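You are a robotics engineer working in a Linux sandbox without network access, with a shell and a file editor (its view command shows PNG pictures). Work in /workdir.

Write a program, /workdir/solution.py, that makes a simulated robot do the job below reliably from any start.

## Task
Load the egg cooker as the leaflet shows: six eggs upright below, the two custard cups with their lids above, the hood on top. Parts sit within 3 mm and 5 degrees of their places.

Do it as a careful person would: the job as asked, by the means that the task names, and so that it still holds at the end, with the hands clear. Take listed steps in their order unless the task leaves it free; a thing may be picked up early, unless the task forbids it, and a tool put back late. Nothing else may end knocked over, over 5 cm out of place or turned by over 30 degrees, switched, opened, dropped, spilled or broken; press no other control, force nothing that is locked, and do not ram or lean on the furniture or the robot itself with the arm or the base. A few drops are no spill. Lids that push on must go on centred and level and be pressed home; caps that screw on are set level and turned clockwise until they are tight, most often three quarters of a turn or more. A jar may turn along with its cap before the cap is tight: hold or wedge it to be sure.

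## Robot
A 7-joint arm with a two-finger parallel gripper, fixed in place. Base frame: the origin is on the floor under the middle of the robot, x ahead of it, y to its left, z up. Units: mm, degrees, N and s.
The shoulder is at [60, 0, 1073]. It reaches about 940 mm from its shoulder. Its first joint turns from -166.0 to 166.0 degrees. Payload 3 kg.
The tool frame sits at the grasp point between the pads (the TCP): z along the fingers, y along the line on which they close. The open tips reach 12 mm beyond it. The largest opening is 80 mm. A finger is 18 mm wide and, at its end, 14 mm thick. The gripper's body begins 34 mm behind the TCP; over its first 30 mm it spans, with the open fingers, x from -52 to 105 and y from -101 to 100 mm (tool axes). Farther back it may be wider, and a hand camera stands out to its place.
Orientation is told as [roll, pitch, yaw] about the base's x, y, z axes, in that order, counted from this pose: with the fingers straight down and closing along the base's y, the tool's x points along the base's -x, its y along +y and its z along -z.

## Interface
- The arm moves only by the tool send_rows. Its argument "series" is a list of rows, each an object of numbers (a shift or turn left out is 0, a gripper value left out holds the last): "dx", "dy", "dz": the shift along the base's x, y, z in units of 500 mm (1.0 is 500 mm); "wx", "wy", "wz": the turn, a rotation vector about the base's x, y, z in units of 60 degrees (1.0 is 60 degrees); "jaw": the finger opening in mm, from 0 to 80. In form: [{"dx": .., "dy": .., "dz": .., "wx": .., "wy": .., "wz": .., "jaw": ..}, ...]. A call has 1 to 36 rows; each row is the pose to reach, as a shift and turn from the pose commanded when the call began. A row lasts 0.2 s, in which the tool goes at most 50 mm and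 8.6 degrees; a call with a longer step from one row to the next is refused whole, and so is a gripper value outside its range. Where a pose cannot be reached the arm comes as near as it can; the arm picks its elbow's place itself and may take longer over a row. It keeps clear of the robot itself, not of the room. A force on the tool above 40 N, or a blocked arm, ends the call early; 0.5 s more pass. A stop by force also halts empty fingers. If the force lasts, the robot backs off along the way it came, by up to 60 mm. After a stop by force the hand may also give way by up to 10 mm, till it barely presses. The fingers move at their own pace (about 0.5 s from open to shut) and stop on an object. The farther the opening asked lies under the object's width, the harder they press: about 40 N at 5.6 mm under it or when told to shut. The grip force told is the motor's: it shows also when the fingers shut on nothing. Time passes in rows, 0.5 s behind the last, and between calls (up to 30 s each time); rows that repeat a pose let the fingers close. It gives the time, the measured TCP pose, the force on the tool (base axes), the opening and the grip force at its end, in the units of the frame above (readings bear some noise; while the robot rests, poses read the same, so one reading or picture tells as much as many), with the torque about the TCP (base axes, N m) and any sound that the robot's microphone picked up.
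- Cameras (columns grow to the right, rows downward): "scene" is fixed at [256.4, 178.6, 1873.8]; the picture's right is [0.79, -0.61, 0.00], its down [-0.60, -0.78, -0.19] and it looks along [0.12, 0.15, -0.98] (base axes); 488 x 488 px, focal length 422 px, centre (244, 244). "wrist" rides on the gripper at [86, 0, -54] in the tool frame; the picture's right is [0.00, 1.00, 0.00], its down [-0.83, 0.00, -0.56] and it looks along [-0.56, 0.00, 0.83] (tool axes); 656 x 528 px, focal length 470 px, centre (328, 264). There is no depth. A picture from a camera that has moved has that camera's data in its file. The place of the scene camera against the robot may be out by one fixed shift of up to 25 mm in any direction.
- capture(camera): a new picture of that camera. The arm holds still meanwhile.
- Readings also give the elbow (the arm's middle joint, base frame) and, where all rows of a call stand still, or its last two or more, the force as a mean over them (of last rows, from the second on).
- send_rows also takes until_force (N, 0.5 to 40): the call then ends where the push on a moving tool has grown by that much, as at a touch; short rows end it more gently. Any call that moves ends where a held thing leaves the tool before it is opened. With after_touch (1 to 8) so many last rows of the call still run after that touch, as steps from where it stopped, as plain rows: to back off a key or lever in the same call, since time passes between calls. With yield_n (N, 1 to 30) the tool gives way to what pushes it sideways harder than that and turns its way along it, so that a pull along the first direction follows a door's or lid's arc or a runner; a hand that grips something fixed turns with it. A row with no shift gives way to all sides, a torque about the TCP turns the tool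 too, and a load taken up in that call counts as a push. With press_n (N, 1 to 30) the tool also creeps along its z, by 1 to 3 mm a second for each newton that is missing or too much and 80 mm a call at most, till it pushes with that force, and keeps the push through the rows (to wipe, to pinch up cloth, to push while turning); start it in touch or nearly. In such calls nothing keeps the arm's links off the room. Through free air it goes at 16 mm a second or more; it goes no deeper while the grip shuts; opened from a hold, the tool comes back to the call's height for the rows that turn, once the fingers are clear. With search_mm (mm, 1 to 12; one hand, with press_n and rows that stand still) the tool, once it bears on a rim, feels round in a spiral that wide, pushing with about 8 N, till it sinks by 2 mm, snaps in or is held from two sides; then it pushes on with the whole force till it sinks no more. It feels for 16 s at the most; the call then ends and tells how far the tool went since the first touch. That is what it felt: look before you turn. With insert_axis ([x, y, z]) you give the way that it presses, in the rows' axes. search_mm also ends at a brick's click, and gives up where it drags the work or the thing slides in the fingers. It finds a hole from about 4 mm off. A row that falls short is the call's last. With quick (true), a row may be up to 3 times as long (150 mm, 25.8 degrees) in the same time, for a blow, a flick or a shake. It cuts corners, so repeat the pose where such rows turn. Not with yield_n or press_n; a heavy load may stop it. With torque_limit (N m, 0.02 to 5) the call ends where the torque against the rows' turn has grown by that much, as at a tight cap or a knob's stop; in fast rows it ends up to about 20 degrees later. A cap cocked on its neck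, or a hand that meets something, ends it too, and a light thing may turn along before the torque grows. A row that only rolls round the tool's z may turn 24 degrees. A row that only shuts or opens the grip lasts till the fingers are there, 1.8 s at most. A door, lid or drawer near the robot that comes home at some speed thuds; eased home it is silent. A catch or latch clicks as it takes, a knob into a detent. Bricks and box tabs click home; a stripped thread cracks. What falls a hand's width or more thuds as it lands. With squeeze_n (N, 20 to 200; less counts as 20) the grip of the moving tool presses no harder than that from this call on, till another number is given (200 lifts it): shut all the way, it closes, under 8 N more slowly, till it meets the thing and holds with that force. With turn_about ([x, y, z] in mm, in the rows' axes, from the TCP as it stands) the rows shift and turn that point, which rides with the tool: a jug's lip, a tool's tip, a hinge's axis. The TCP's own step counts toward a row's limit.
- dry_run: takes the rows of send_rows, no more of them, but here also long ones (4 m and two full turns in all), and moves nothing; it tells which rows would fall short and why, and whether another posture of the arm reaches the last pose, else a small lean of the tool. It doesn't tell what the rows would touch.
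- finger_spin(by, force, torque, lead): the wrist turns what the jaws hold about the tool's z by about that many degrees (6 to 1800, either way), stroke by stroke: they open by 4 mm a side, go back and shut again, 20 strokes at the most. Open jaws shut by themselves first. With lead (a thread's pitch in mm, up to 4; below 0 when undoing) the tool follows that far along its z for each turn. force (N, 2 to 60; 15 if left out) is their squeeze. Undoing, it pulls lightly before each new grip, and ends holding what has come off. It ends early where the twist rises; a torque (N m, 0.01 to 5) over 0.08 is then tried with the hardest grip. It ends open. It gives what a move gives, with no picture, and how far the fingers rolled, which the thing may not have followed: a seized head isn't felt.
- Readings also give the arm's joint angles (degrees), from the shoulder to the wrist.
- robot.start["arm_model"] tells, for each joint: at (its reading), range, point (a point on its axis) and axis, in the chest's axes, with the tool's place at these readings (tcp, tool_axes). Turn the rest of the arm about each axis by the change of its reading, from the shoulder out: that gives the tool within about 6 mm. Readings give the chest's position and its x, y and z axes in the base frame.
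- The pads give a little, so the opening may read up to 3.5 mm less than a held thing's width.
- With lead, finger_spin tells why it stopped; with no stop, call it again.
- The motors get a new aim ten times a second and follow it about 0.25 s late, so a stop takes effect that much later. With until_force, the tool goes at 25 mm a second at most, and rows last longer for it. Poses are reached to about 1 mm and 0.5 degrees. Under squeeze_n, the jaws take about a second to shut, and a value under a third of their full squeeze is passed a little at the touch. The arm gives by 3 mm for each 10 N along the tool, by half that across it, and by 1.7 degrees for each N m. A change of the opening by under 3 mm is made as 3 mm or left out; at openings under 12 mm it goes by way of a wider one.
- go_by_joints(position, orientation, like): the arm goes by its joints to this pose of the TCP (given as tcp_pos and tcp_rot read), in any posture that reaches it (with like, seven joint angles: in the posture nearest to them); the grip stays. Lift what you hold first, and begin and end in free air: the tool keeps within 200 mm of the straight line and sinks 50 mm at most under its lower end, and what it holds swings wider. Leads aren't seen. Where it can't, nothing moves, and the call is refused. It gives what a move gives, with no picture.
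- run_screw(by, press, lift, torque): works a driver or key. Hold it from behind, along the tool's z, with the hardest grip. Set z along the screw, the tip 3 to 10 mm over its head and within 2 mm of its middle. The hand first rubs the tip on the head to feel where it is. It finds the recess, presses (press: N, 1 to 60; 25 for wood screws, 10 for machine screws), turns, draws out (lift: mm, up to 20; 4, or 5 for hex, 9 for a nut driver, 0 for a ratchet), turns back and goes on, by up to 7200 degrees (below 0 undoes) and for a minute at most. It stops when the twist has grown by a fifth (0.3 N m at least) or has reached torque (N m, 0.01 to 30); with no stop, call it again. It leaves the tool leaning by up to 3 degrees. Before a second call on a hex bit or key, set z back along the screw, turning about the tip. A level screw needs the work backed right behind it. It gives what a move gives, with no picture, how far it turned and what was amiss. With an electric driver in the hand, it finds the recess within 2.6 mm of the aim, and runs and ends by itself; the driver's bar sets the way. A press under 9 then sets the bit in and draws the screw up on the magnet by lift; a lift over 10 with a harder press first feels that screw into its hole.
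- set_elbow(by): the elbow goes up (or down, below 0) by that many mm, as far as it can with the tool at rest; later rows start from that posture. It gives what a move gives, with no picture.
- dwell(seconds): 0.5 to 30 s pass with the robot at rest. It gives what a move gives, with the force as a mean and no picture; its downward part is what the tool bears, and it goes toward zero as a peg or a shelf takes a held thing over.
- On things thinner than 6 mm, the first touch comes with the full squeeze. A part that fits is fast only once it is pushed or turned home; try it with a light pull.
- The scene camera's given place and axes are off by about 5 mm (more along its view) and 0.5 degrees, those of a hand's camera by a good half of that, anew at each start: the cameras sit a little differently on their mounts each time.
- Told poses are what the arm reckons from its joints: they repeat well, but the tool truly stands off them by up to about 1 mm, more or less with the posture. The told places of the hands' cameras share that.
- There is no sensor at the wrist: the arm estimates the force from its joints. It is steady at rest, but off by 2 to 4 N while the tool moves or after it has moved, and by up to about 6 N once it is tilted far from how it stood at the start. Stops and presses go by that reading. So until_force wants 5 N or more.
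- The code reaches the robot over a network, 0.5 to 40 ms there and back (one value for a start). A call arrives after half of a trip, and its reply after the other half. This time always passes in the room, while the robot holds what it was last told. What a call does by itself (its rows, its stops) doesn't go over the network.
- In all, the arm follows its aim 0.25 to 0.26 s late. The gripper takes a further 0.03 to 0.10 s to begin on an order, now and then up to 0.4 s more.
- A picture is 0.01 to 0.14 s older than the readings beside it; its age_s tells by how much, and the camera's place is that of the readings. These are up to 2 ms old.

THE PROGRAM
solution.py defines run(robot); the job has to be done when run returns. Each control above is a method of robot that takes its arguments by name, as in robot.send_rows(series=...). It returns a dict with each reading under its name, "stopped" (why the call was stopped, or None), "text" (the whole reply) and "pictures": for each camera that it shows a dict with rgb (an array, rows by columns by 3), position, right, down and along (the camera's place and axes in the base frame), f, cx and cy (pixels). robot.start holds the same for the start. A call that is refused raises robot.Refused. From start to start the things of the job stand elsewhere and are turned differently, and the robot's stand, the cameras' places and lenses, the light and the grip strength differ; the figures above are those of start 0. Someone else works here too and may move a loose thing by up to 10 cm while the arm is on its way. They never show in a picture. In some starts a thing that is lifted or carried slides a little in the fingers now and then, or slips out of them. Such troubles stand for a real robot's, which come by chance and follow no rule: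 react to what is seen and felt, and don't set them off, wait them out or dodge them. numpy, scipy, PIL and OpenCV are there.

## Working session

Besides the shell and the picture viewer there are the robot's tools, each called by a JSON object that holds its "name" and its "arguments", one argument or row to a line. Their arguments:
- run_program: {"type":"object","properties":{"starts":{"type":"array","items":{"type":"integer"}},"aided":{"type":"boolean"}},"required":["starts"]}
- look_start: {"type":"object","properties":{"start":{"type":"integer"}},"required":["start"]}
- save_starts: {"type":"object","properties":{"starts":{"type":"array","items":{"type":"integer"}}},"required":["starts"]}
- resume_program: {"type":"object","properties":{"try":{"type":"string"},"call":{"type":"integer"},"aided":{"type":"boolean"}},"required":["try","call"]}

Start 0 reads:
clock: 0.0
tcp_pos: [99.0, 362.9, 1062.2]
tcp_rot: [0.1, 0.0, -0.1]
force: [0.0, 0.0, 0.0]
moment: [0.0, 0.0, 0.0]
finger_gap: 80.1
finger_force: 0.1
joint angles: [76.1, -32.4, 7.3, 151.3, 4.5, 60.9, 80.2]
elbow: [26.0, -94.9, 1384.1]
chest position: [0.0, 0.0, 1072.9]
chest axes: [[1.0, 0.0, 0.0], [0.0, 1.0, 0.0], [0.0, 0.0, 1.0]]
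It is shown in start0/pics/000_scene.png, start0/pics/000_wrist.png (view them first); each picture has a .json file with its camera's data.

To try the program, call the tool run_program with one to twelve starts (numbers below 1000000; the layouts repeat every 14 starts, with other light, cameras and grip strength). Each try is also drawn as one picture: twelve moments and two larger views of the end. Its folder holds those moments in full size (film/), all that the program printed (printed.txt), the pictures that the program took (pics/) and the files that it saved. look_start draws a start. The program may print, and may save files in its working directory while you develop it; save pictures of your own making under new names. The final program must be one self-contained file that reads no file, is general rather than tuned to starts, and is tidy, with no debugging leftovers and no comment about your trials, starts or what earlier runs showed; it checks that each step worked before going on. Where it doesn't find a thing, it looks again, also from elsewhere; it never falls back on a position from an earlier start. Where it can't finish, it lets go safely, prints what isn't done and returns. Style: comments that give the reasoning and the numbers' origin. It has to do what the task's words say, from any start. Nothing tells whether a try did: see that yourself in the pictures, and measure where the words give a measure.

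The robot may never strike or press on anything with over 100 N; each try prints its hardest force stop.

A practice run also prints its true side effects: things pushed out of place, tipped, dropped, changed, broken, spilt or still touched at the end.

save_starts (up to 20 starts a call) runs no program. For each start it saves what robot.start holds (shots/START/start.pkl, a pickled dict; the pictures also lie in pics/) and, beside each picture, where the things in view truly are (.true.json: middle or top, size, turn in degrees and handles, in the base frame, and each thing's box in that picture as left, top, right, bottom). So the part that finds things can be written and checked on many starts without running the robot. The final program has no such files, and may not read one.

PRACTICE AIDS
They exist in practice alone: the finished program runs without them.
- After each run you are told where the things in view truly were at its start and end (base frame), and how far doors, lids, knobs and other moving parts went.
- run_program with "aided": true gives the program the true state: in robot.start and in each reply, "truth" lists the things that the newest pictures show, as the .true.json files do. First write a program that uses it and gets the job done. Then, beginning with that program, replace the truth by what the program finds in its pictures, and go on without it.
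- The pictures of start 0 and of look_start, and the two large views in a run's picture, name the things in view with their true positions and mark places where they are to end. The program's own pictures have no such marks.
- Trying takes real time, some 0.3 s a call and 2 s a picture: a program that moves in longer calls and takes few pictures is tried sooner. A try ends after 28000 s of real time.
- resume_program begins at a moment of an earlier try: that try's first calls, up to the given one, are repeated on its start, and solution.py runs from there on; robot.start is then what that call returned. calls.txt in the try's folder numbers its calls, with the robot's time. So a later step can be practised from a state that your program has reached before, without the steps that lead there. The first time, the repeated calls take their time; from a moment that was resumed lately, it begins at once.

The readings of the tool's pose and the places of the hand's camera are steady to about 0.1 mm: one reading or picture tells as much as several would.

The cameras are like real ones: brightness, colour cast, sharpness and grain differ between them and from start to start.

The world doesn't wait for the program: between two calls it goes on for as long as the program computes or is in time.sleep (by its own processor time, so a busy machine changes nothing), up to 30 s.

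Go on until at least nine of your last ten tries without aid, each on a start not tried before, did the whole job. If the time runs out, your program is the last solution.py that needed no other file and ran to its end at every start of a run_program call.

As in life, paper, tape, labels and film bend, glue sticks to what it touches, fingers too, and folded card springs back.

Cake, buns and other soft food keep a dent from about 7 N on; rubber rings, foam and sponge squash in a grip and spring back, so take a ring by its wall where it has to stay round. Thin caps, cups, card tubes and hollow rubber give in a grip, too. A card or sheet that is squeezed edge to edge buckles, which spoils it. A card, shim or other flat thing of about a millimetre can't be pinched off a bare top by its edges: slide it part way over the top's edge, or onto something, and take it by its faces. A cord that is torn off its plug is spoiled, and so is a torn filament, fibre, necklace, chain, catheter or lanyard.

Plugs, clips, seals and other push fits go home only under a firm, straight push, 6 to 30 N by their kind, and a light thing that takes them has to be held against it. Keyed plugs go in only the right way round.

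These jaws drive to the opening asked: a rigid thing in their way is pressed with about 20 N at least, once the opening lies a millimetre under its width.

```bash
cd /workdir; ls -laR . | head -50; cat start0/pics/*.json; nproc; free -g; python3 -c "import sys, numpy, scipy, cv2, PIL; print(sys.version, numpy.__version__, scipy.__version__, cv2.__version__, PIL.__version__)"
```

```text
.:
total 16
drwxr-xr-x  4 agent agent 4096 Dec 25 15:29 .
drwxr-xr-x 22 root  root  4096 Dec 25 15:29 ..
drwxr-xr-x  2 agent agent 4096 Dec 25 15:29 pics
drwxr-xr-x  3 agent agent 4096 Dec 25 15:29 start0

./pics:
total 8
drwxr-xr-x 2 agent agent 4096 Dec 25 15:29 .
drwxr-xr-x 4 agent agent 4096 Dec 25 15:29 ..

./start0:
total 12
drwxr-xr-x 3 agent agent 4096 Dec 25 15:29 .
drwxr-xr-x 4 agent agent 4096 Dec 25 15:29 ..
drwxr-xr-x 2 agent agent 4096 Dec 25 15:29 pics

./start0/pics:
total 796
drwxr-xr-x 2 agent agent   4096 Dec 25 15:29 .
drwxr-xr-x 3 agent agent   4096 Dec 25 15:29 ..
-rw-r--r-- 1 agent agent    194 Jan  1  1970 000_scene.json
-rw-r--r-- 1 agent agent 358103 Jan  1  1970 000_scene.png
-rw-r--r-- 1 agent agent    190 Jan  1  1970 000_wrist.json
-rw-r--r-- 1 agent agent 437979 Jan  1  1970 000_wrist.png
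{"position": [256.4, 178.6, 1873.8], "right": [0.7919, -0.6107, 0.0], "down": [-0.5993, -0.7771, -0.192], "along": [0.1173, 0.152, -0.9814], "f": 422.2, "cx": 244.0, "cy": 244.0, "age_s": 0.058}{"position": [11.8, 362.8, 1116.3], "right": [0.0018, 1.0, 0.0015], "down": [0.827, -0.0023, 0.5623], "along": [0.5623, 0.0002, -0.827], "f": 469.6, "cx": 328.0, "cy": 264.0, "age_s": 0.051}2
               total        used        free      shared  buff/cache   available
Mem:               3           0           3           0           0           3
Swap:              0           0           0
3.13.15 (main, Aug  5 2026, 12:25:43) [GCC 15.3.0] 2.3.5 1.16.1 4.12.0 12.3.0
```

View /workdir/start0/pics/000_scene.png

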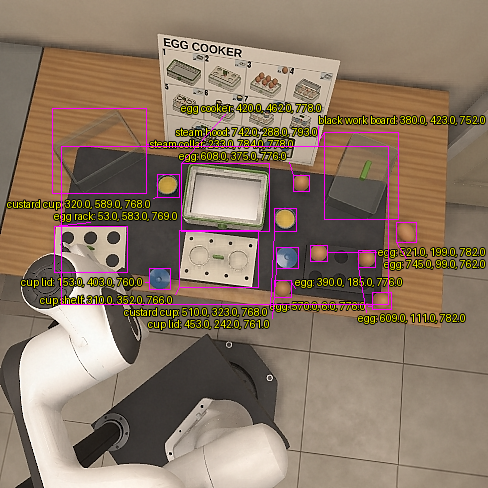

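View /workdir/start0/pics/000_wrist.png

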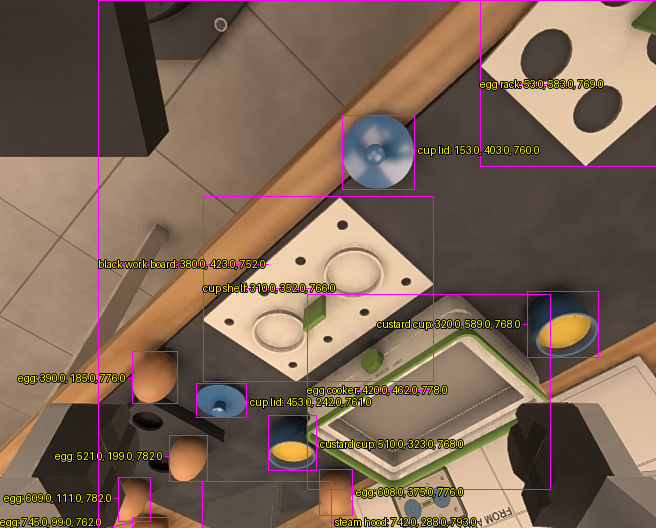

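{"name": "save_starts", "arguments": {
  "starts": [0,1,2,3,4,5,6,7,8,9,10,11,12,13]
}}

```text
shots/0: start.pkl, pics/000_scene.true.json, pics/000_wrist.true.json
shots/1: start.pkl, pics/000_scene.true.json, pics/000_wrist.true.json
shots/2: start.pkl, pics/000_scene.true.json, pics/000_wrist.true.json
shots/3: start.pkl, pics/000_scene.true.json, pics/000_wrist.true.json
shots/4: start.pkl, pics/000_scene.true.json, pics/000_wrist.true.json
shots/5: start.pkl, pics/000_scene.true.json, pics/000_wrist.true.json
shots/6: start.pkl, pics/000_scene.true.json, pics/000_wrist.true.json
shots/7: start.pkl, pics/000_scene.true.json, pics/000_wrist.true.json
shots/8: start.pkl, pics/000_scene.true.json, pics/000_wrist.true.json
shots/9: start.pkl, pics/000_scene.true.json, pics/000_wrist.true.json
shots/10: start.pkl, pics/000_scene.true.json, pics/000_wrist.true.json
shots/11: start.pkl, pics/000_scene.true.json, pics/000_wrist.true.json
shots/12: start.pkl, pics/000_scene.true.json, pics/000_wrist.true.json
shots/13: start.pkl, pics/000_scene.true.json, pics/000_wrist.true.json
```

{"name": "look_start", "arguments": {
  "start": 1
}}

```text
clock: 0.0
tcp_pos: [489.9, 42.5, 1101.5]
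tcp_rot: [0.0, 0.0, 0.0]
force: [0.0, 0.0, 0.0]
moment: [0.0, 0.0, 0.0]
finger_gap: 80.1
finger_force: 0.0
joint angles: [5.5, -21.4, 0.2, 136.6, 0.1, 64.8, 5.6]
elbow: [22.1, -2.8, 1397.0]
chest position: [-0.1, -0.0, 1072.8]
chest axes: [[1.0, 0.0, 0.0], [0.0, 1.0, 0.0], [0.0, 0.0, 1.0]]
pictures: runs/002_start1/pics/000_scene.png, runs/002_start1/pics/000_wrist.png
```

```bash
cd /workdir; ls -R shots/0 runs; cat shots/0/pics/000_scene.true.json; echo; cat shots/0/pics/000_wrist.true.json; python3 -c "
import pickle
d=pickle.load(open('shots/0/start.pkl','rb'))
for k,v in d.items():
    if k=='pictures':
        for c,p in v.items(): print(c,{a:(b if a!='rgb' else b.shape) for a,b in p.items()})
    else: print(k,v)
"
```

```text
runs:
002_start1

runs/002_start1:
pics

runs/002_start1/pics:
000_scene.json
000_scene.png
000_wrist.json
000_wrist.png

shots/0:
pics
start.pkl

shots/0/pics:
000_scene.json
000_scene.png
000_scene.true.json
000_wrist.json
000_wrist.png
000_wrist.true.json
{"time_s": 0.0, "things": [{"name": "egg rack", "centre": [53.0, 583.0, 769.0], "size": [190.0, 126.0, 42.0], "yaw": 142.0, "tilt": 0, "foot_top_z": [748.0, 790.0], "box": [54, 226, 127, 272]}, {"name": "egg", "centre": [390.0, 185.0, 776.0], "size": [43.0, 43.0, 56.0], "yaw": 98.0, "tilt": 0, "foot_top_z": [748.0, 804.0], "box": [274, 280, 291, 297]}, {"name": "egg", "centre": [521.0, 199.0, 782.0], "size": [43.0, 43.0, 56.0], "yaw": -45.0, "tilt": 0, "foot_top_z": [754.0, 810.0], "box": [310, 245, 327, 261]}, {"name": "egg", "centre": [745.0, 99.0, 762.0], "size": [43.0, 43.0, 56.0], "yaw": -3.0, "tilt": 85, "foot_top_z": [733.0, 791.0], "box": [396, 222, 416, 242]}, {"name": "egg", "centre": [608.0, 375.0, 776.0], "size": [43.0, 43.0, 56.0], "yaw": 108.0, "tilt": 0, "foot_top_z": [748.0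, 804.0], "box": [293, 175, 309, 191]}, {"name": "egg", "centre": [570.0, 6.0, 776.0], "size": [43.0, 43.0, 56.0], "yaw": 46.0, "tilt": 0, "foot_top_z": [748.0, 804.0], "box": [372, 292, 391, 309]}, {"name": "egg", "centre": [609.0, 111.0, 782.0], "size": [43.0, 43.0, 56.0], "yaw": -45.0, "tilt": 0, "foot_top_z": [754.0, 810.0], "box": [358, 250, 375, 267]}, {"name": "steam collar", "centre": [233.0, 784.0, 778.0], "size": [202.0, 138.0, 63.0], "yaw": 175.0, "tilt": 4, "foot_top_z": [740.0, 815.0], "box": [52, 108, 146, 193]}, {"name": "cup shelf", "centre": [310.0, 352.0, 766.0], "size": [194.0, 130.0, 36.0], "yaw": -45.0, "tilt": 0, "foot_top_z": [748.0, 784.0], "box": [179, 230, 258, 287]}, {"name": "custard cup", "centre": [320.0, 589.0, 768.0], "size": [56.0, 56.0, 40.0], "yaw": -45.0, "tilt": 0, "foot_top_z": [748.0, 788.0], "box": [157, 174, 179, 197]}, {"name": "cup lid", "centre": [153.0, 403.0, 760.0], "size": [57.0, 57.0, 26.0], "yaw": -122.0, "tilt": 20, "foot_top_z": [736.0, 784.0], "box": [149, 268, 170, 289]}, {"name": "custard cup", "centre": [510.0, 323.0, 768.0], "size": [56.0, 56.0, 40.0], "yaw": -24.0, "tilt": 0, "foot_top_z": [748.0, 788.0], "box": [274, 208, 296, 231]}, {"name": "cup lid", "centre": [453.0, 242.0, 761.0], "size": [57.0, 57.0, 26.0], "yaw": 51.0, "tilt": 0, "foot_top_z": [748.0, 774.0], "box": [276, 247, 298, 268]}, {"name": "steam hood", "centre": [742.0, 288.0, 793.0], "size": [194.0, 130.0, 91.0], "yaw": 29.0, "tilt": 0, "foot_top_z": [748.0, 839.0], "box": [324, 132, 398, 219]}, {"name": "black work board", "centre": [380.0, 423.0, 752.0], "size": [870.0, 340.0, 25.0], "yaw": -45.0, "tilt": 0, "foot_top_z": [740.0, 765.0], "box": [61, 146, 388, 304]}, {"name": "egg cooker", "centre": [420.0, 462.0, 778.0], "size": [214.0, 158.0,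 60.0], "yaw": -45.0, "tilt": 0, "foot_top_z": [748.0, 808.0], "box": [181, 163, 269, 231]}]}
{"time_s": 0.0, "things": [{"name": "egg rack", "centre": [53.0, 583.0, 769.0], "size": [190.0, 126.0, 42.0], "yaw": 142.0, "tilt": 0, "foot_top_z": [748.0, 790.0], "box": [480, 0, 656, 166]}, {"name": "egg", "centre": [390.0, 185.0, 776.0], "size": [43.0, 43.0, 56.0], "yaw": 98.0, "tilt": 0, "foot_top_z": [748.0, 804.0], "box": [132, 351, 177, 403]}, {"name": "egg", "centre": [521.0, 199.0, 782.0], "size": [43.0, 43.0, 56.0], "yaw": -45.0, "tilt": 0, "foot_top_z": [754.0, 810.0], "box": [169, 435, 207, 481]}, {"name": "egg", "centre": [745.0, 99.0, 762.0], "size": [43.0, 43.0, 56.0], "yaw": -3.0, "tilt": 85, "foot_top_z": [733.0, 791.0], "box": [132, 517, 169, 528]}, {"name": "egg", "centre": [608.0, 375.0, 776.0], "size": [43.0, 43.0, 56.0], "yaw": 108.0, "tilt": 0, "foot_top_z": [748.0, 804.0], "box": [319, 469, 352, 515]}, {"name": "egg", "centre": [570.0, 6.0, 776.0], "size": [43.0, 43.0, 56.0], "yaw": 46.0, "tilt": 0, "foot_top_z": [748.0, 804.0]}, {"name": "egg", "centre": [609.0, 111.0, 782.0], "size": [43.0, 43.0, 56.0], "yaw": -45.0, "tilt": 0, "foot_top_z": [754.0, 810.0], "box": [118, 477, 150, 521]}, {"name": "steam collar", "centre": [233.0, 784.0, 778.0], "size": [202.0, 138.0, 63.0], "yaw": 175.0, "tilt": 4, "foot_top_z": [740.0, 815.0]}, {"name": "cup shelf", "centre": [310.0, 352.0, 766.0], "size": [194.0, 130.0, 36.0], "yaw": -45.0, "tilt": 0, "foot_top_z": [748.0, 784.0], "box": [203, 196, 433, 381]}, {"name": "custard cup", "centre": [320.0, 589.0, 768.0], "size": [56.0, 56.0, 40.0], "yaw": -45.0, "tilt": 0, "foot_top_z": [748.0, 788.0], "box": [527, 291, 598, 357]}, {"name": "cup lid", "centre": [153.0, 403.0, 760.0], "size": [57.0, 57.0, 26.0], "yaw": -122.0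, "tilt": 20, "foot_top_z": [736.0, 784.0], "box": [342, 115, 414, 189]}, {"name": "custard cup", "centre": [510.0, 323.0, 768.0], "size": [56.0, 56.0, 40.0], "yaw": -24.0, "tilt": 0, "foot_top_z": [748.0, 788.0], "box": [268, 415, 316, 470]}, {"name": "cup lid", "centre": [453.0, 242.0, 761.0], "size": [57.0, 57.0, 26.0], "yaw": 51.0, "tilt": 0, "foot_top_z": [748.0, 774.0], "box": [196, 383, 246, 417]}, {"name": "steam hood", "centre": [742.0, 288.0, 793.0], "size": [194.0, 130.0, 91.0], "yaw": 29.0, "tilt": 0, "foot_top_z": [748.0, 839.0], "box": [202, 481, 331, 528]}, {"name": "black work board", "centre": [380.0, 423.0, 752.0], "size": [870.0, 340.0, 25.0], "yaw": -45.0, "tilt": 0, "foot_top_z": [740.0, 765.0], "box": [98, 0, 656, 528]}, {"name": "egg cooker", "centre": [420.0, 462.0, 778.0], "size": [214.0, 158.0, 60.0], "yaw": -45.0, "tilt": 0, "foot_top_z": [748.0, 808.0], "box": [307, 294, 550, 489]}]}stopped None
text clock: 0.0
tcp_pos: [99.0, 362.9, 1062.2]
tcp_rot: [0.1, 0.0, -0.1]
force: [0.0, 0.0, 0.0]
moment: [0.0, 0.0, 0.0]
finger_gap: 80.1
finger_force: 0.1
joint angles: [76.1, -32.4, 7.3, 151.3, 4.5, 60.9, 80.2]
elbow: [26.0, -94.9, 1384.1]
chest position: [0.0, 0.0, 1072.9]
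chest axes: [[1.0, 0.0, 0.0], [0.0, 1.0, 0.0], [0.0, 0.0, 1.0]]
clock 0.0
tcp_pos [99.0, 362.9, 1062.2]
tcp_rot [0.1, 0.0, -0.1]
force [0.0, 0.0, 0.0]
moment [0.0, 0.0, 0.0]
finger_gap 80.1
finger_force 0.1
joint angles [76.1, -32.4, 7.3, 151.3, 4.5, 60.9, 80.2]
elbow [26.0, -94.9, 1384.1]
chest position [0.0, 0.0, 1072.9]
chest axes [[1.0, 0.0, 0.0], [0.0, 1.0, 0.0], [0.0, 0.0, 1.0]]
scene {'position': array([ 256.4,  178.6, 1873.8]), 'right': array([ 0.7919, -0.6107,  0.    ]), 'down': array([-0.5993, -0.7771, -0.192 ]), 'along': array([ 0.1173,  0.152 , -0.9814]), 'f': 422.2, 'cx': 244.0, 'cy': 244.0, 'age_s': 0.058, 'rgb': (488, 488, 3)}
wrist {'position': array([  11.8,  362.8, 1116.3]), 'right': array([0.0018, 1.    , 0.0015]), 'down': array([ 0.827 , -0.0023,  0.5623]), 'along': array([ 5.623e-01,  2.000e-04, -8.270e-01]), 'f': 469.6, 'cx': 328.0, 'cy': 264.0, 'age_s': 0.051, 'rgb': (528, 656, 3)}
arm_model {'at': [76.13, -32.42, 7.26, 151.31, 4.5, 60.93, 80.19], 'range': [[-164.0, 164.0], [-99.0, 99.0], [-164.0, 164.0], [6.0, 174.0], [-164.0, 164.0], [-33.0, 179.0], [-209.0, 119.0]], 'point': [[60.0, 0.0, 0.0], [60.0, 0.0, 0.0], [19.4, -164.5, 266.7], [25.8, -94.9, 310.6], [84.1, 276.3, 196.3], [84.1, 276.3, 196.3], [99.1, 363.1, 89.3]], 'axis': [[0.0, 0.0, 1.0], [-0.9708, 0.2398, 0.0], [-0.1285, -0.5205, 0.8441], [-0.9886, 0.1343, -0.0678], [0.1502, 0.8614, -0.4851], [-0.985, 0.1723, 0.0009], [-0.0008, 0.001, -1.0]], 'slides': [False, False, False, False, False, False, False], 'tcp': [99.1, 363.2, -10.7], 'tool_axes': [[-1.0, 0.002, 0.0008], [0.002, 1.0, 0.001], [-0.0008, 0.001, -1.0]]}
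```

View /workdir/runs/002_start1/pics/000_scene.png

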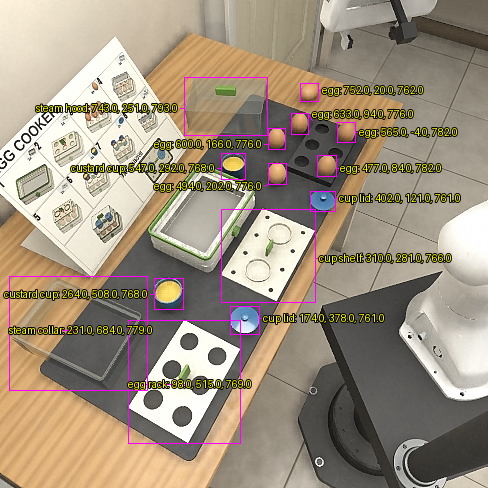

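View /workdir/runs/002_start1/pics/000_wrist.png

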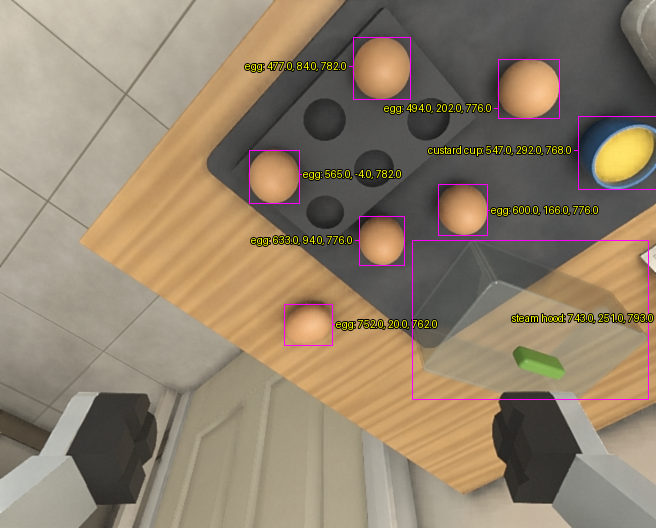

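```bash
cd /workdir; mkdir -p dev view; cat > dev/mont.py <<'E'
import sys
from PIL import Image, ImageDraw
def mont(files,out,cols=3,scale=1.0,labels=None):
    ims=[Image.open(f).convert('RGB') if isinstance(f,str) else Image.fromarray(f) for f in files]
    w=int(max(i.width for i in ims)*scale);h=int(max(i.height for i in ims)*scale)
    rows=(len(ims)+cols-1)//cols
    M=Image.new('RGB',(w*cols,h*rows))
    for k,i in enumerate(ims):
        i=i.resize((int(i.width*scale),int(i.height*scale)),Image.LANCZOS)
        d=ImageDraw.Draw(i); d.text((3,3),labels[k] if labels else (files[k][-28:] if isinstance(files[k],str) else str(k)),fill=(255,255,0))
        M.paste(i,((k%cols)*w,(k//cols)*h))
    M.save(out)
if __name__=='__main__':
    mont(sys.argv[4:],sys.argv[1],int(sys.argv[2]),float(sys.argv[3]))
E
python3 dev/mont.py view/a.png 4 1 $(for i in 0 1 2 3 4 5 6 7; do echo shots/$i/pics/000_scene.png; done)
python3 dev/mont.py view/b.png 3 1 $(for i in 8 9 10 11 12 13; do echo shots/$i/pics/000_scene.png; done)
python3 - <<'E'
import json,pickle
for i in range(14):
    t=json.load(open(f'shots/{i}/pics/000_scene.true.json'))['things']
    d=pickle.load(open(f'shots/{i}/start.pkl','rb'))
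    print('---',i,d['tcp_pos'],d['tcp_rot'],d['chest position'],d['pictures']['scene']['position'],d['pictures']['scene']['f'],d['pictures']['wrist']['f'],d['pictures']['wrist']['rgb'].shape, d['arm_model']['point'][0])
    print('; '.join(f"{x['name']} {[int(v) for v in x['centre']]} y{int(x['yaw'])}"+(f" t{x['tilt']}" if x['tilt'] else '') for x in t))
    print({x['name']:x['size'] for x in t} if i<3 else '')
E
```

```text
--- 0 [99.0, 362.9, 1062.2] [0.1, 0.0, -0.1] [0.0, 0.0, 1072.9] [ 256.4  178.6 1873.8] 422.2 469.6 (528, 656, 3) [60.0, 0.0, 0.0]
egg rack [53, 583, 769] y142; egg [390, 185, 776] y98; egg [521, 199, 782] y-45; egg [745, 99, 762] y-3 t85; egg [608, 375, 776] y108; egg [570, 6, 776] y46; egg [609, 111, 782] y-45; steam collar [233, 784, 778] y175 t4; cup shelf [310, 352, 766] y-45; custard cup [320, 589, 768] y-45; cup lid [153, 403, 760] y-122 t20; custard cup [510, 323, 768] y-24; cup lid [453, 242, 761] y51; steam hood [742, 288, 793] y29; black work board [380, 423, 752] y-45; egg cooker [420, 462, 778] y-45
{'egg rack': [190.0, 126.0, 42.0], 'egg': [43.0, 43.0, 56.0], 'steam collar': [202.0, 138.0, 63.0], 'cup shelf': [194.0, 130.0, 36.0], 'custard cup': [56.0, 56.0, 40.0], 'cup lid': [57.0, 57.0, 26.0], 'steam hood': [194.0, 130.0, 91.0], 'black work board': [870.0, 340.0, 25.0], 'egg cooker': [214.0, 158.0, 60.0]}
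--- 1 [489.9, 42.5, 1101.5] [0.0, 0.0, 0.0] [-0.1, -0.0, 1072.8] [-179.1  480.5 1638.4] 472.7 469.6 (528, 656, 3) [60.0, 0.0, 0.0]
egg rack [98, 515, 769] y-45; egg [477, 84, 782] y-45; egg [494, 202, 776] y-71; egg [752, 20, 762] y31 t90; egg [633, 94, 776] y-163; egg [565, -4, 782] y-45; egg [600, 166, 776] y42; steam collar [231, 684, 779] y-131; cup shelf [310, 281, 766] y-45; custard cup [264, 508, 768] y-68; cup lid [174, 378, 761] y10; custard cup [547, 292, 768] y-45; cup lid [402, 121, 761] y-34; steam hood [743, 251, 793] y-114 t4
{'egg rack': [190.0, 126.0, 42.0], 'egg': [43.0, 43.0, 56.0], 'steam collar': [202.0, 138.0, 63.0], 'cup shelf': [194.0, 130.0, 36.0], 'custard cup': [56.0, 56.0, 40.0], 'cup lid': [57.0, 57.0, 26.0], 'steam hood': [194.0, 130.0, 91.0]}
--- 2 [249.4, 333.4, 1038.6] [0.1, 0.2, 0.0] [-0.2, 0.2, 1073.0] [ 301.7  -87.1 1831.9] 417.4 469.6 (528, 656, 3) [60.0, 0.0, 0.0]
egg rack [98, 515, 769] y-45; egg [477, 84, 782] y-45; egg [632, 301, 776] y-136; egg [521, 40, 782] y-45; egg [418, 111, 776] y140; egg [607, -123, 762] y80 t110; egg [656, -60, 762] y-121 t85; steam collar [200, 726, 777] y154 t3; cup shelf [310, 281, 766] y-45; custard cup [350, 544, 768] y121; cup lid [200, 407, 761] y-4; custard cup [547, 292, 768] y-45; cup lid [494, 221, 761] y105; steam hood [713, 158, 793] y121; black work board [380, 352, 752] y-45; egg cooker [420, 392, 778] y-45
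{'egg rack': [190.0, 126.0, 42.0], 'egg': [43.0, 43.0, 56.0], 'steam collar': [202.0, 138.0, 63.0], 'cup shelf': [194.0, 130.0, 36.0], 'custard cup': [56.0, 56.0, 40.0], 'cup lid': [57.0, 57.0, 26.0], 'steam hood': [194.0, 130.0, 91.0], 'black work board': [870.0, 340.0, 25.0], 'egg cooker': [214.0, 158.0, 60.0]}
--- 3 [429.1, 177.9, 1035.1] [0.0, 0.0, 0.0] [0.2, 0.1, 1073.1] [ 450.8   27.6 1859.9] 383.6 469.6 (528, 656, 3) [60.0, 0.0, 0.0]
egg rack [168, 646, 769] y131; egg [750, -40, 762] y84 t90; egg [663, 199, 782] y-45; egg [663, 111, 782] y-45; egg [500, 207, 776] y-147; egg [706, 67, 782] y-45; egg [853, 61, 761] y-168 t93; steam collar [351, 747, 779] y-54; cup shelf [451, 352, 766] y-45; custard cup [462, 589, 768] y-45; cup lid [255, 444, 760] y-92 t22; custard cup [688, 363, 768] y-45; cup lid [609, 260, 761] y20; steam hood [869, 243, 793] y68; black work board [522, 423, 752] y-45; egg cooker [561, 462, 778] y-45

--- 4 [484.4, 154.4, 1025.1] [0.0, 0.0, -0.1] [0.1, -0.1, 1072.9] [-313.8  581.3 1545.3] 483.5 469.6 (528, 656, 3) [60.0, 0.0, 0.0]
egg rack [204, 550, 769] y-45; egg [741, -25, 762] y178 t87; egg [627, 163, 782] y-45; egg [627, 76, 782] y-45; egg [695, 243, 776] y-125; egg [518, 141, 776] y113; egg [715, 76, 782] y-45; steam collar [319, 757, 778] y-43 t3; cup shelf [416, 317, 766] y-45; custard cup [426, 554, 768] y-45; cup lid [344, 474, 761] y-55; custard cup [732, 343, 768] y140; cup lid [557, 232, 761] y-45; steam hood [858, 161, 792] y92 t4; black work board [486, 387, 752] y-45; egg cooker [526, 427, 778] y-45

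--- 5 [234.1, 355.8, 1037.2] [0.0, 0.0, -0.1] [0.3, -0.0, 1073.0] [ 449.2   52.5 1800. ] 427.5 469.6 (528, 656, 3) [60.0, 0.0, 0.0]
egg rack [239, 585, 769] y-45; egg [619, 155, 781] y-45; egg [663, 199, 781] y-45; egg [663, 111, 781] y-45; egg [706, 155, 781] y-45; egg [706, 67, 781] y-45; egg [661, 312, 776] y36; steam collar [367, 743, 779] y-112; cup shelf [451, 352, 766] y-45; custard cup [424, 581, 768] y-154; cup lid [321, 450, 761] y-3; custard cup [855, 146, 768] y-42; cup lid [559, 239, 761] y57; steam hood [829, 291, 793] y47; black work board [522, 423, 752] y-45; egg cooker [561, 462, 778] y-45

--- 6 [245.7, 421.3, 1020.2] [0.0, 0.0, 0.0] [0.0, 0.0, 1073.2] [ 332.2  137.7 1875.1] 436.2 469.6 (528, 656, 3) [60.0, 0.0, 0.0]
egg rack [168, 515, 769] y-45; egg [548, 84, 781] y-45; egg [479, 110, 776] y178; egg [592, 40, 781] y-45; egg [636, 84, 781] y-45; egg [636, -4, 781] y-45; egg [721, -57, 762] y-166 t85; steam collar [289, 635, 779] y-45; cup shelf [380, 281, 766] y-45; custard cup [391, 518, 768] y-45; cup lid [264, 400, 761] y-27; custard cup [619, 274, 768] y129; cup lid [552, 210, 761] y-51; steam hood [798, 193, 793] y9; egg cooker [491, 392, 778] y-45; black work board [451, 352, 752] y-45

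--- 7 [465.4, 4.3, 1053.3] [0.0, 0.0, 0.0] [0.1, -0.1, 1072.8] [-205.   587.4 1628.3] 462.8 469.6 (528, 656, 3) [60.0, 0.0, 0.0]
egg rack [133, 479, 769] y-45; egg [652, 190, 776] y-12; egg [669, -116, 762] y55 t85; egg [556, 5, 781] y-45; egg [600, 49, 781] y-45; egg [600, -39, 781] y-45; egg [644, 5, 781] y-45; steam collar [238, 660, 779] y5; cup shelf [345, 246, 766] y-45; custard cup [402, 525, 768] y156; cup lid [295, 432, 761] y-147; custard cup [545, 197, 768] y49; cup lid [426, 106, 761] y26; steam hood [780, 138, 792] y-138 t3; black work board [416, 317, 752] y-45

--- 8 [131.6, 471.9, 1039.0] [0.0, 0.0, 0.0] [0.1, -0.1, 1073.0] [ 417.2   26.4 1841.1] 410.1 469.6 (528, 656, 3) [60.0, 0.0, 0.0]
egg rack [133, 621, 769] y-45; egg [513, 190, 782] y-45; egg [650, 4, 762] y36 t87; egg [556, 146, 782] y-45; egg [724, 96, 762] y-139 t87; egg [600, 103, 782] y-45; egg [529, 304, 776] y-162; steam collar [219, 813, 779] y116; cup shelf [345, 387, 766] y-45; custard cup [368, 638, 768] y102; cup lid [286, 540, 761] y45; custard cup [582, 398, 768] y-45; cup lid [474, 251, 761] y28; steam hood [763, 325, 793] y-88; black work board [416, 458, 752] y-45; egg cooker [455, 498, 778] y-45

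--- 9 [270.3, 435.9, 1025.9] [0.0, 0.0, -0.1] [-0.0, -0.1, 1073.1] [ 313.7  289.6 1936. ] 431.7 469.6 (528, 656, 3) [60.0, 0.0, 0.0]
egg rack [137, 665, 769] y-42; egg [548, 226, 782] y-45; egg [592, 269, 782] y-45; egg [664, 375, 776] y-45; egg [569, 372, 776] y-99; egg [636, 138, 782] y-45; egg [749, 94, 762] y27 t84; steam collar [248, 838, 779] y155; cup shelf [380, 423, 766] y-45; custard cup [400, 716, 768] y-7; cup lid [232, 501, 761] y158; custard cup [647, 450, 768] y134; cup lid [467, 247, 761] y-135; steam hood [834, 321, 792] y-176 t4; black work board [451, 494, 752] y-45; egg cooker [491, 533, 778] y-45

--- 10 [225.2, 441.1, 1086.0] [0.0, 0.0, 0.0] [0.2, -0.1, 1073.0] [ 279.2  271.5 1866.2] 441.2 469.6 (528, 656, 3) [60.0, 0.0, 0.0]
egg rack [98, 656, 769] y-45; egg [378, 298, 776] y65; egg [510, 381, 776] y134; egg [660, 231, 776] y-57; egg [565, 226, 781] y-45; egg [622, 49, 762] y-155 t85; egg [609, 182, 781] y-45; steam collar [196, 805, 779] y-55; cup shelf [310, 423, 766] y-45; custard cup [311, 643, 768] y131; cup lid [243, 597, 761] y160; custard cup [569, 433, 768] y-135; cup lid [451, 338, 761] y-45; steam hood [714, 346, 793] y-67; black work board [380, 494, 752] y-45; egg cooker [420, 533, 778] y-45

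--- 11 [212.4, 355.1, 1003.5] [0.0, 0.0, 0.0] [0.0, 0.0, 1073.0] [ 166.2   33.5 2171.7] 577.6 469.6 (528, 656, 3) [60.0, 0.0, 0.0]
egg rack [133, 550, 769] y-45; egg [513, 119, 782] y-45; egg [556, 163, 782] y-45; egg [556, 76, 782] y-45; egg [685, -55, 761] y-95 t98; egg [600, 32, 782] y-45; egg [528, 223, 776] y-59; steam collar [253, 670, 779] y-45; cup shelf [345, 317, 766] y-45; custard cup [356, 554, 768] y-45; cup lid [260, 458, 761] y-45; custard cup [625, 284, 768] y66; cup lid [402, 165, 761] y62; steam hood [753, 156, 793] y28; black work board [416, 387, 752] y-45; egg cooker [455, 427, 778] y-45

--- 12 [403.9, 24.4, 1011.3] [0.0, 0.0, -0.1] [0.1, -0.0, 1073.0] [ 340.    55.8 1825.3] 403.9 469.6 (528, 656, 3) [60.0, 0.0, 0.0]
egg rack [133, 621, 769] y-45; egg [513, 190, 781] y-45; egg [699, 39, 761] y4 t98; egg [683, 355, 776] y157; egg [600, 190, 781] y-45; egg [728, 79, 762] y49 t88; egg [644, 146, 781] y-45; steam collar [256, 802, 779] y-165; cup shelf [345, 387, 766] y-45; custard cup [332, 596, 768] y-110; cup lid [262, 548, 761] y45; custard cup [619, 429, 768] y103; cup lid [486, 290, 761] y149; steam hood [757, 215, 793] y124

--- 13 [376.1, 260.2, 1100.9] [0.0, 0.0, 0.1] [-0.1, -0.1, 1073.1] [  86.1  593.8 1822.9] 393.8 469.6 (528, 656, 3) [60.0, 0.0, 0.0]
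egg rack [129, 757, 769] y-41; egg [725, 155, 776] y-104; egg [495, 303, 776] y-173; egg [605, 419, 776] y-44; egg [671, 261, 782] y-45; egg [689, 344, 776] y91; egg [770, 250, 776] y126; steam collar [324, 812, 779] y-45; cup shelf [402, 449, 766] y140; custard cup [426, 695, 768] y-45; cup lid [346, 630, 761] y-50; custard cup [653, 469, 768] y-45; cup lid [557, 373, 761] y-45; steam hood [832, 430, 793] y-123 t4
```

View /workdir/view/a.png

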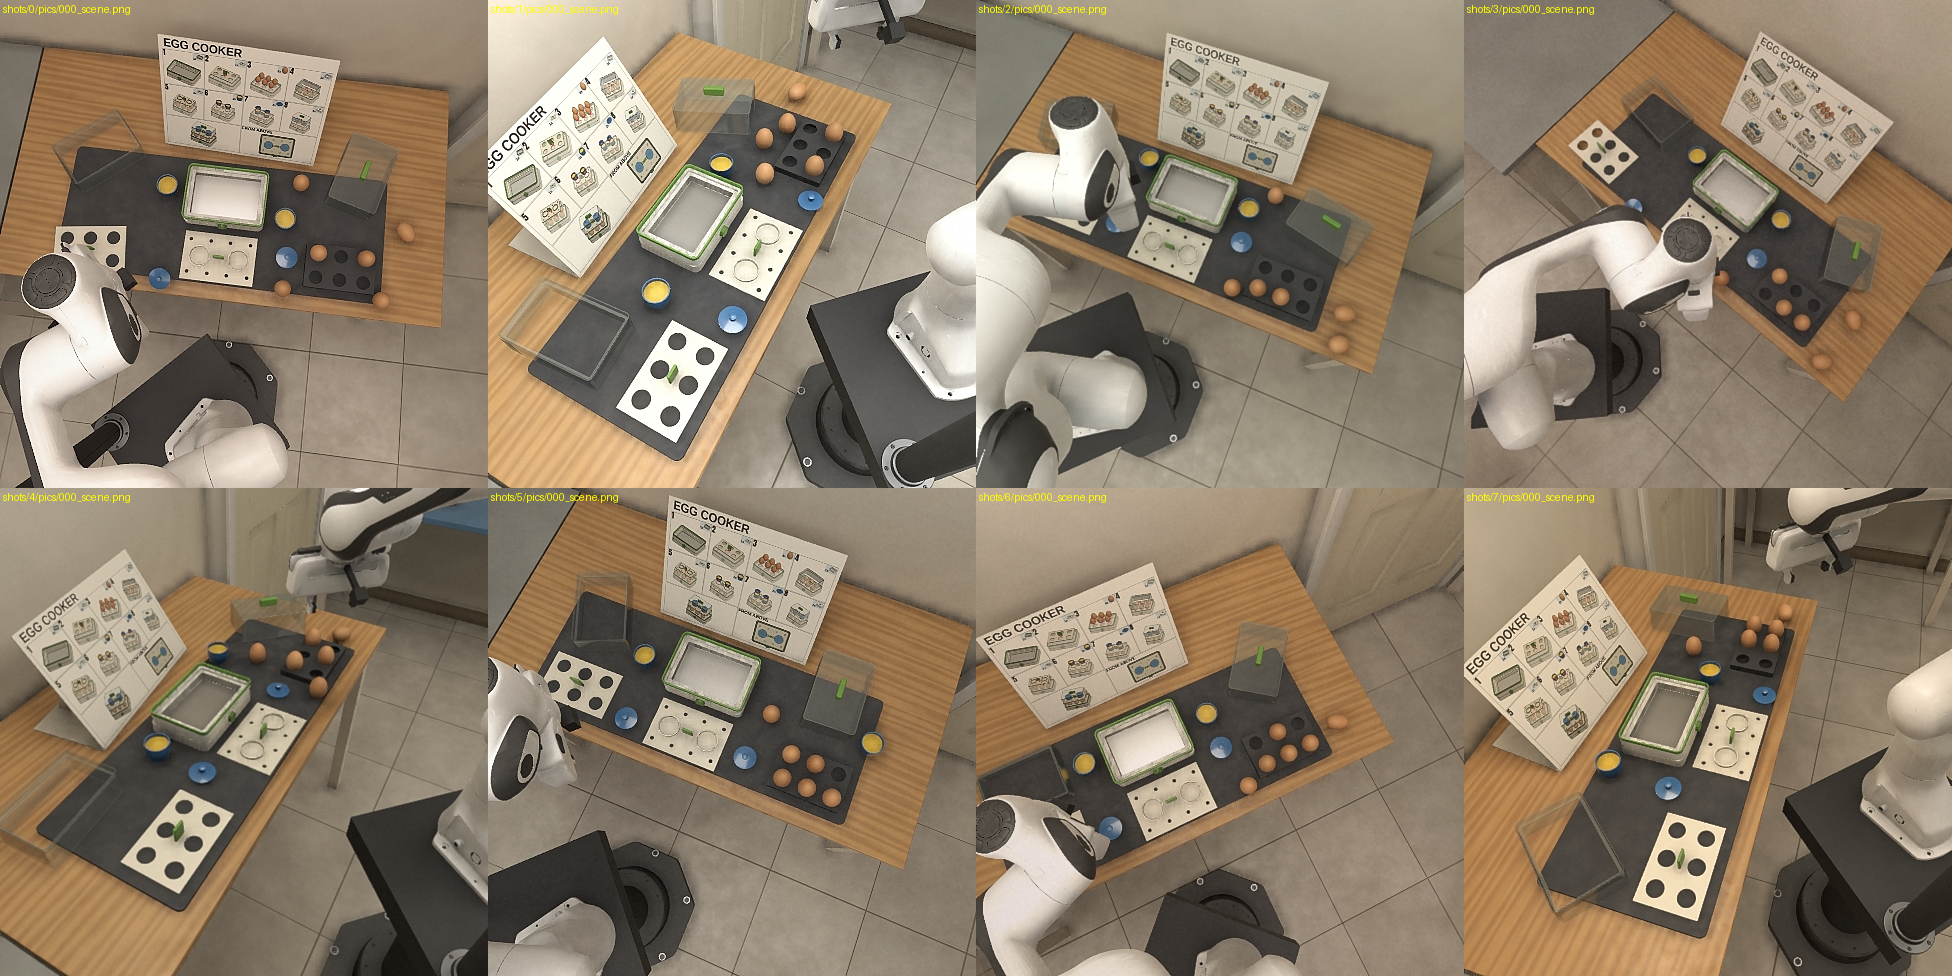

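View /workdir/view/b.png

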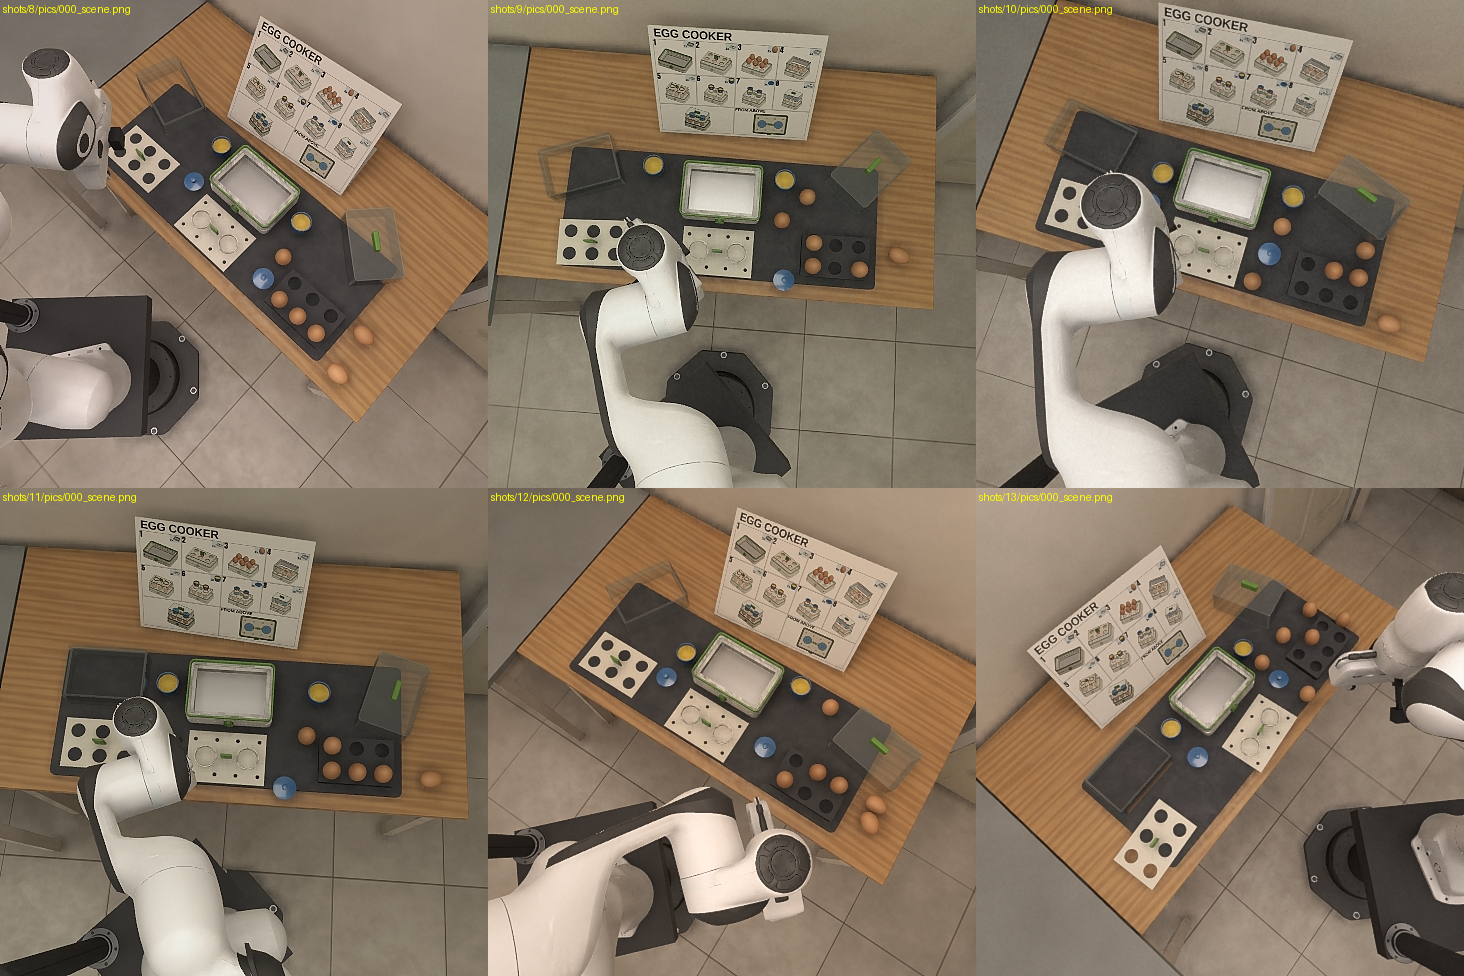

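```bash
cd /workdir; cat > solution.py <<'E'
import numpy as np, pickle
from scipy.spatial.transform import Rotation as Rot
R0=np.diag([-1.,1,-1])
def rpy(r): return Rot.from_euler('xyz',r,degrees=True).as_matrix()@R0
class Arm:
    def __init__(s,robot):
        s.r=robot; s.last=robot.start
        s.p=np.array(s.last['tcp_pos'],float); s.R=rpy(s.last['tcp_rot'])
    def move(s,p,R=None,jaw=None,step=45,astep=8,**kw):
        p=np.array(p,float); R=s.R if R is None else R
        while True:
            d=p-s.p; w=Rot.from_matrix(R@s.R.T).as_rotvec(degrees=True)
            n=max(1,int(np.ceil(max(np.linalg.norm(d)/step,np.linalg.norm(w)/astep))))
            m=min(n,34)
            rows=[]
            for i in list(range(1,m+1))+[m]:
                f=i/n
                row=dict(zip(['dx','dy','dz','wx','wy','wz'],map(float,list(d*f/500)+list(w*f/60))))
                if jaw is not None: row['jaw']=jaw
                rows.append(row)
            s.last=s.r.send_rows(series=rows,**kw)
            s.p=s.p+d*m/n; s.R=Rot.from_rotvec(w*m/n,degrees=True).as_matrix()@s.R
            if m==n or s.last['stopped']: break
        print(s.last['text'], list(s.last['pictures']), np.round(s.p,1))
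        return s.last
def run(robot):
    a=Arm(robot)
    print([m for m in dir(robot) if not m.startswith('_')])
    T={t['name']:t for t in robot.start['truth']} if isinstance(robot.start['truth'],list) else None
    print(robot.start['truth'])
    c=np.array([420,462,0.]); u=np.array([.7071,-.7071,0]); v=np.array([.7071,.7071,0]); z=np.array([0,0,1.])
    def snap():
        r=robot.capture(camera='wrist'); print(r['text'])
    a.move(c+v*20+z*1050,rpy([0,-15,45])); snap()
    for du,dv,zz in [(-110,130,960),(0,130,960),(110,130,960),(-110,200,1020),(0,200,1020),(110,200,1020),(-60,100,900),(60,100,900)]:
        a.move(c+u*du+v*dv+z*zz,rpy([0,-15,45])); snap()
    a.move(c+z*1000,rpy([0,0,45])); snap()
    a.move(c+z*900-v*30,rpy([0,0,45])); snap()
    a.move(c+z*900-v*170,rpy([0,0,45])); snap()
    a.move(c+z*1000-v*170,rpy([0,0,45]))
    robot.capture(camera='scene')
E
```

```text
(no output)
```

{"name": "run_program", "arguments": {
  "starts": [0],
  "aided": true
}}

```text
start 0: the program ran to its end; ended at 21 s after 26 calls; force stops 0; side effects: none; picture: runs/003_start0/film.png
truly, at the start (base frame, mm): egg rack middle [53.0, 583.0, 769.0], turned 142.0 degrees; egg middle [390.0, 185.0, 776.0], turned 98.0 degrees; egg middle [521.0, 199.0, 782.0], turned -45.0 degrees; egg middle [745.0, 99.0, 762.0], turned -3.0 degrees; egg middle [608.0, 375.0, 776.0], turned 108.0 degrees; egg middle [570.0, 6.0, 776.0], turned 46.0 degrees; egg middle [609.0, 111.0, 782.0], turned -45.0 degrees; steam collar middle [233.0, 784.0, 778.0], turned 175.0 degrees; cup shelf middle [310.0, 352.0, 766.0], turned -45.0 degrees; custard cup middle [320.0, 589.0, 768.0], turned -45.0 degrees; cup lid middle [153.0, 403.0, 760.0], turned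 -122.0 degrees; custard cup middle [510.0, 323.0, 768.0], turned -24.0 degrees; cup lid middle [453.0, 242.0, 761.0], turned 51.0 degrees; steam hood middle [742.0, 288.0, 793.0], turned 29.0 degrees; black work board middle [380.0, 423.0, 752.0], turned -45.0 degrees; egg cooker middle [420.0, 462.0, 778.0], turned -45.0 degrees
truly, at the end (base frame, mm): egg rack middle [53.0, 583.0, 769.0], turned 142.0 degrees; egg middle [390.0, 185.0, 776.0], turned 98.0 degrees; egg middle [521.0, 199.0, 782.0], turned -45.0 degrees; egg middle [745.0, 99.0, 762.0], turned -3.0 degrees; egg middle [608.0, 375.0, 776.0], turned 108.0 degrees; egg middle [570.0, 6.0, 776.0], turned 46.0 degrees; egg middle [609.0, 111.0, 782.0], turned -45.0 degrees; steam collar middle [233.0, 784.0, 778.0], turned 175.0 degrees; cup shelf middle [310.0, 352.0, 766.0], turned -45.0 degrees; custard cup middle [320.0, 589.0, 768.0], turned -45.0 degrees; cup lid middle [153.0, 403.0, 760.0], turned -122.0 degrees; custard cup middle [510.0, 323.0, 768.0], turned -24.0 degrees; cup lid middle [453.0, 242.0, 761.0], turned 51.0 degrees; steam hood middle [742.0, 288.0, 793.0], turned 29.0 degrees; black work board middle [380.0, 423.0, 752.0], turned -45.0 degrees; egg cooker middle [420.0, 462.0, 778.0], turned -45.0 degrees
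[-0.11, 0.05, -0.2]
finger_gap: 80.1
finger_force: 0.0
joint angles: [66.1, 31.4, -10.4, 105.8, 4.3, 28.7, 9.5]
elbow: [167.9, 208.0, 1299.9]
joints allow a turn about the tool's z of: [140.0, -250.0]
chest position: [0.0, 0.0, 1072.9]
chest axes: [[1.0, 0.0001, 0.0], [-0.0001, 1.0, 0.0], [0.0, 0.0, 1.0]] [] [448.3 575.1 900. ]
taken
clock: 15.1
tcp_pos: [533.4, 489.9, 900.0]
tcp_rot: [0.0, -14.8, 45.0]
force: [-0.5, -0.4, 1.1]
moment: [0.1, -0.05, -0.22]
finger_gap: 80.1
finger_force: 0.0
joint angles: [54.1, 29.4, -8.3, 109.0, 7.6, 27.2, -4.0]
elbow: [202.9, 176.1, 1308.1]
joints allow a turn about the tool's z of: [150.0, -240.0]
chest position: [0.0, 0.0, 1072.9]
chest axes: [[1.0, -0.0001, 0.0], [0.0001, 1.0, 0.0], [0.0, 0.0, 1.0]] [] [533.1 490.3 900. ]
taken
clock: 16.6
tcp_pos: [419.8, 462.5, 1000.6]
tcp_rot: [-0.1, -0.2, 44.8]
force: [0.2, -1.0, 0.4]
moment: [0.16, 0.04, -0.12]
finger_gap: 80.1
finger_force: 0.1
joint angles: [60.3, 10.7, -8.4, 115.7, 1.8, 53.5, 6.0]
elbow: [139.0, 114.9, 1368.0]
joints allow a turn about the tool's z of: [110.0, -220.0]
chest position: [-0.1, 0.0, 1072.9]
chest axes: [[1.0, 0.0, 0.0], [0.0, 1.0, 0.0], [0.0, 0.0, 1.0]] [] [ 420.  462. 1000.]
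taken
clock: 17.9
tcp_pos: [399.3, 440.4, 900.5]
tcp_rot: [-0.1, -0.1, 44.8]
force: [0.8, -1.3, 0.6]
moment: [0.09, 0.2, -0.07]
finger_gap: 80.1
finger_force: 0.1
joint angles: [59.3, 15.5, -6.9, 126.0, 2.8, 38.6, 5.6]
elbow: [152.1, 135.9, 1356.0]
joints allow a turn about the tool's z of: [120.0, -250.0]
chest position: [0.0, 0.0, 1072.9]
chest axes: [[1.0, 0.0, 0.0], [0.0, 1.0, 0.0], [0.0, 0.0, 1.0]] [] [398.8 440.8 900. ]
taken
clock: 19.5
tcp_pos: [299.3, 342.3, 899.9]
tcp_rot: [-0.1, -0.1, 44.8]
force: [0.4, -0.2, 0.8]
moment: [0.03, 0.12, -0.2]
finger_gap: 80.1
finger_force: 0.0
joint angles: [60.5, -3.8, -5.5, 152.9, -0.9, 30.8, 10.9]
elbow: [97.2, 48.9, 1393.9]
joints allow a turn about the tool's z of: [110.0, -220.0]
chest position: [-0.1, 0.0, 1072.9]
chest axes: [[1.0, 0.0, 0.0], [0.0, 1.0, 0.0], [0.0, 0.0, 1.0]] [] [299.8 341.8 900. ]
taken
clock: 20.8
tcp_pos: [300.0, 341.4, 999.8]
tcp_rot: [-0.1, -0.1, 44.8]
force: [0.2, -0.3, 0.7]
moment: [0.04, 0.18, -0.13]
finger_gap: 80.1
finger_force: 0.0
joint angles: [63.0, -17.1, -8.1, 148.4, -3.3, 48.5, 12.6]
elbow: [63.0, -19.2, 1398.8]
joints allow a turn about the tool's z of: [110.0, -260.0]
chest position: [0.0, 0.0, 1072.9]
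chest axes: [[1.0, 0.0, 0.0], [0.0, 1.0, 0.0], [0.0, 0.0, 1.0]] [] [ 299.8  341.8 1000. ]
```

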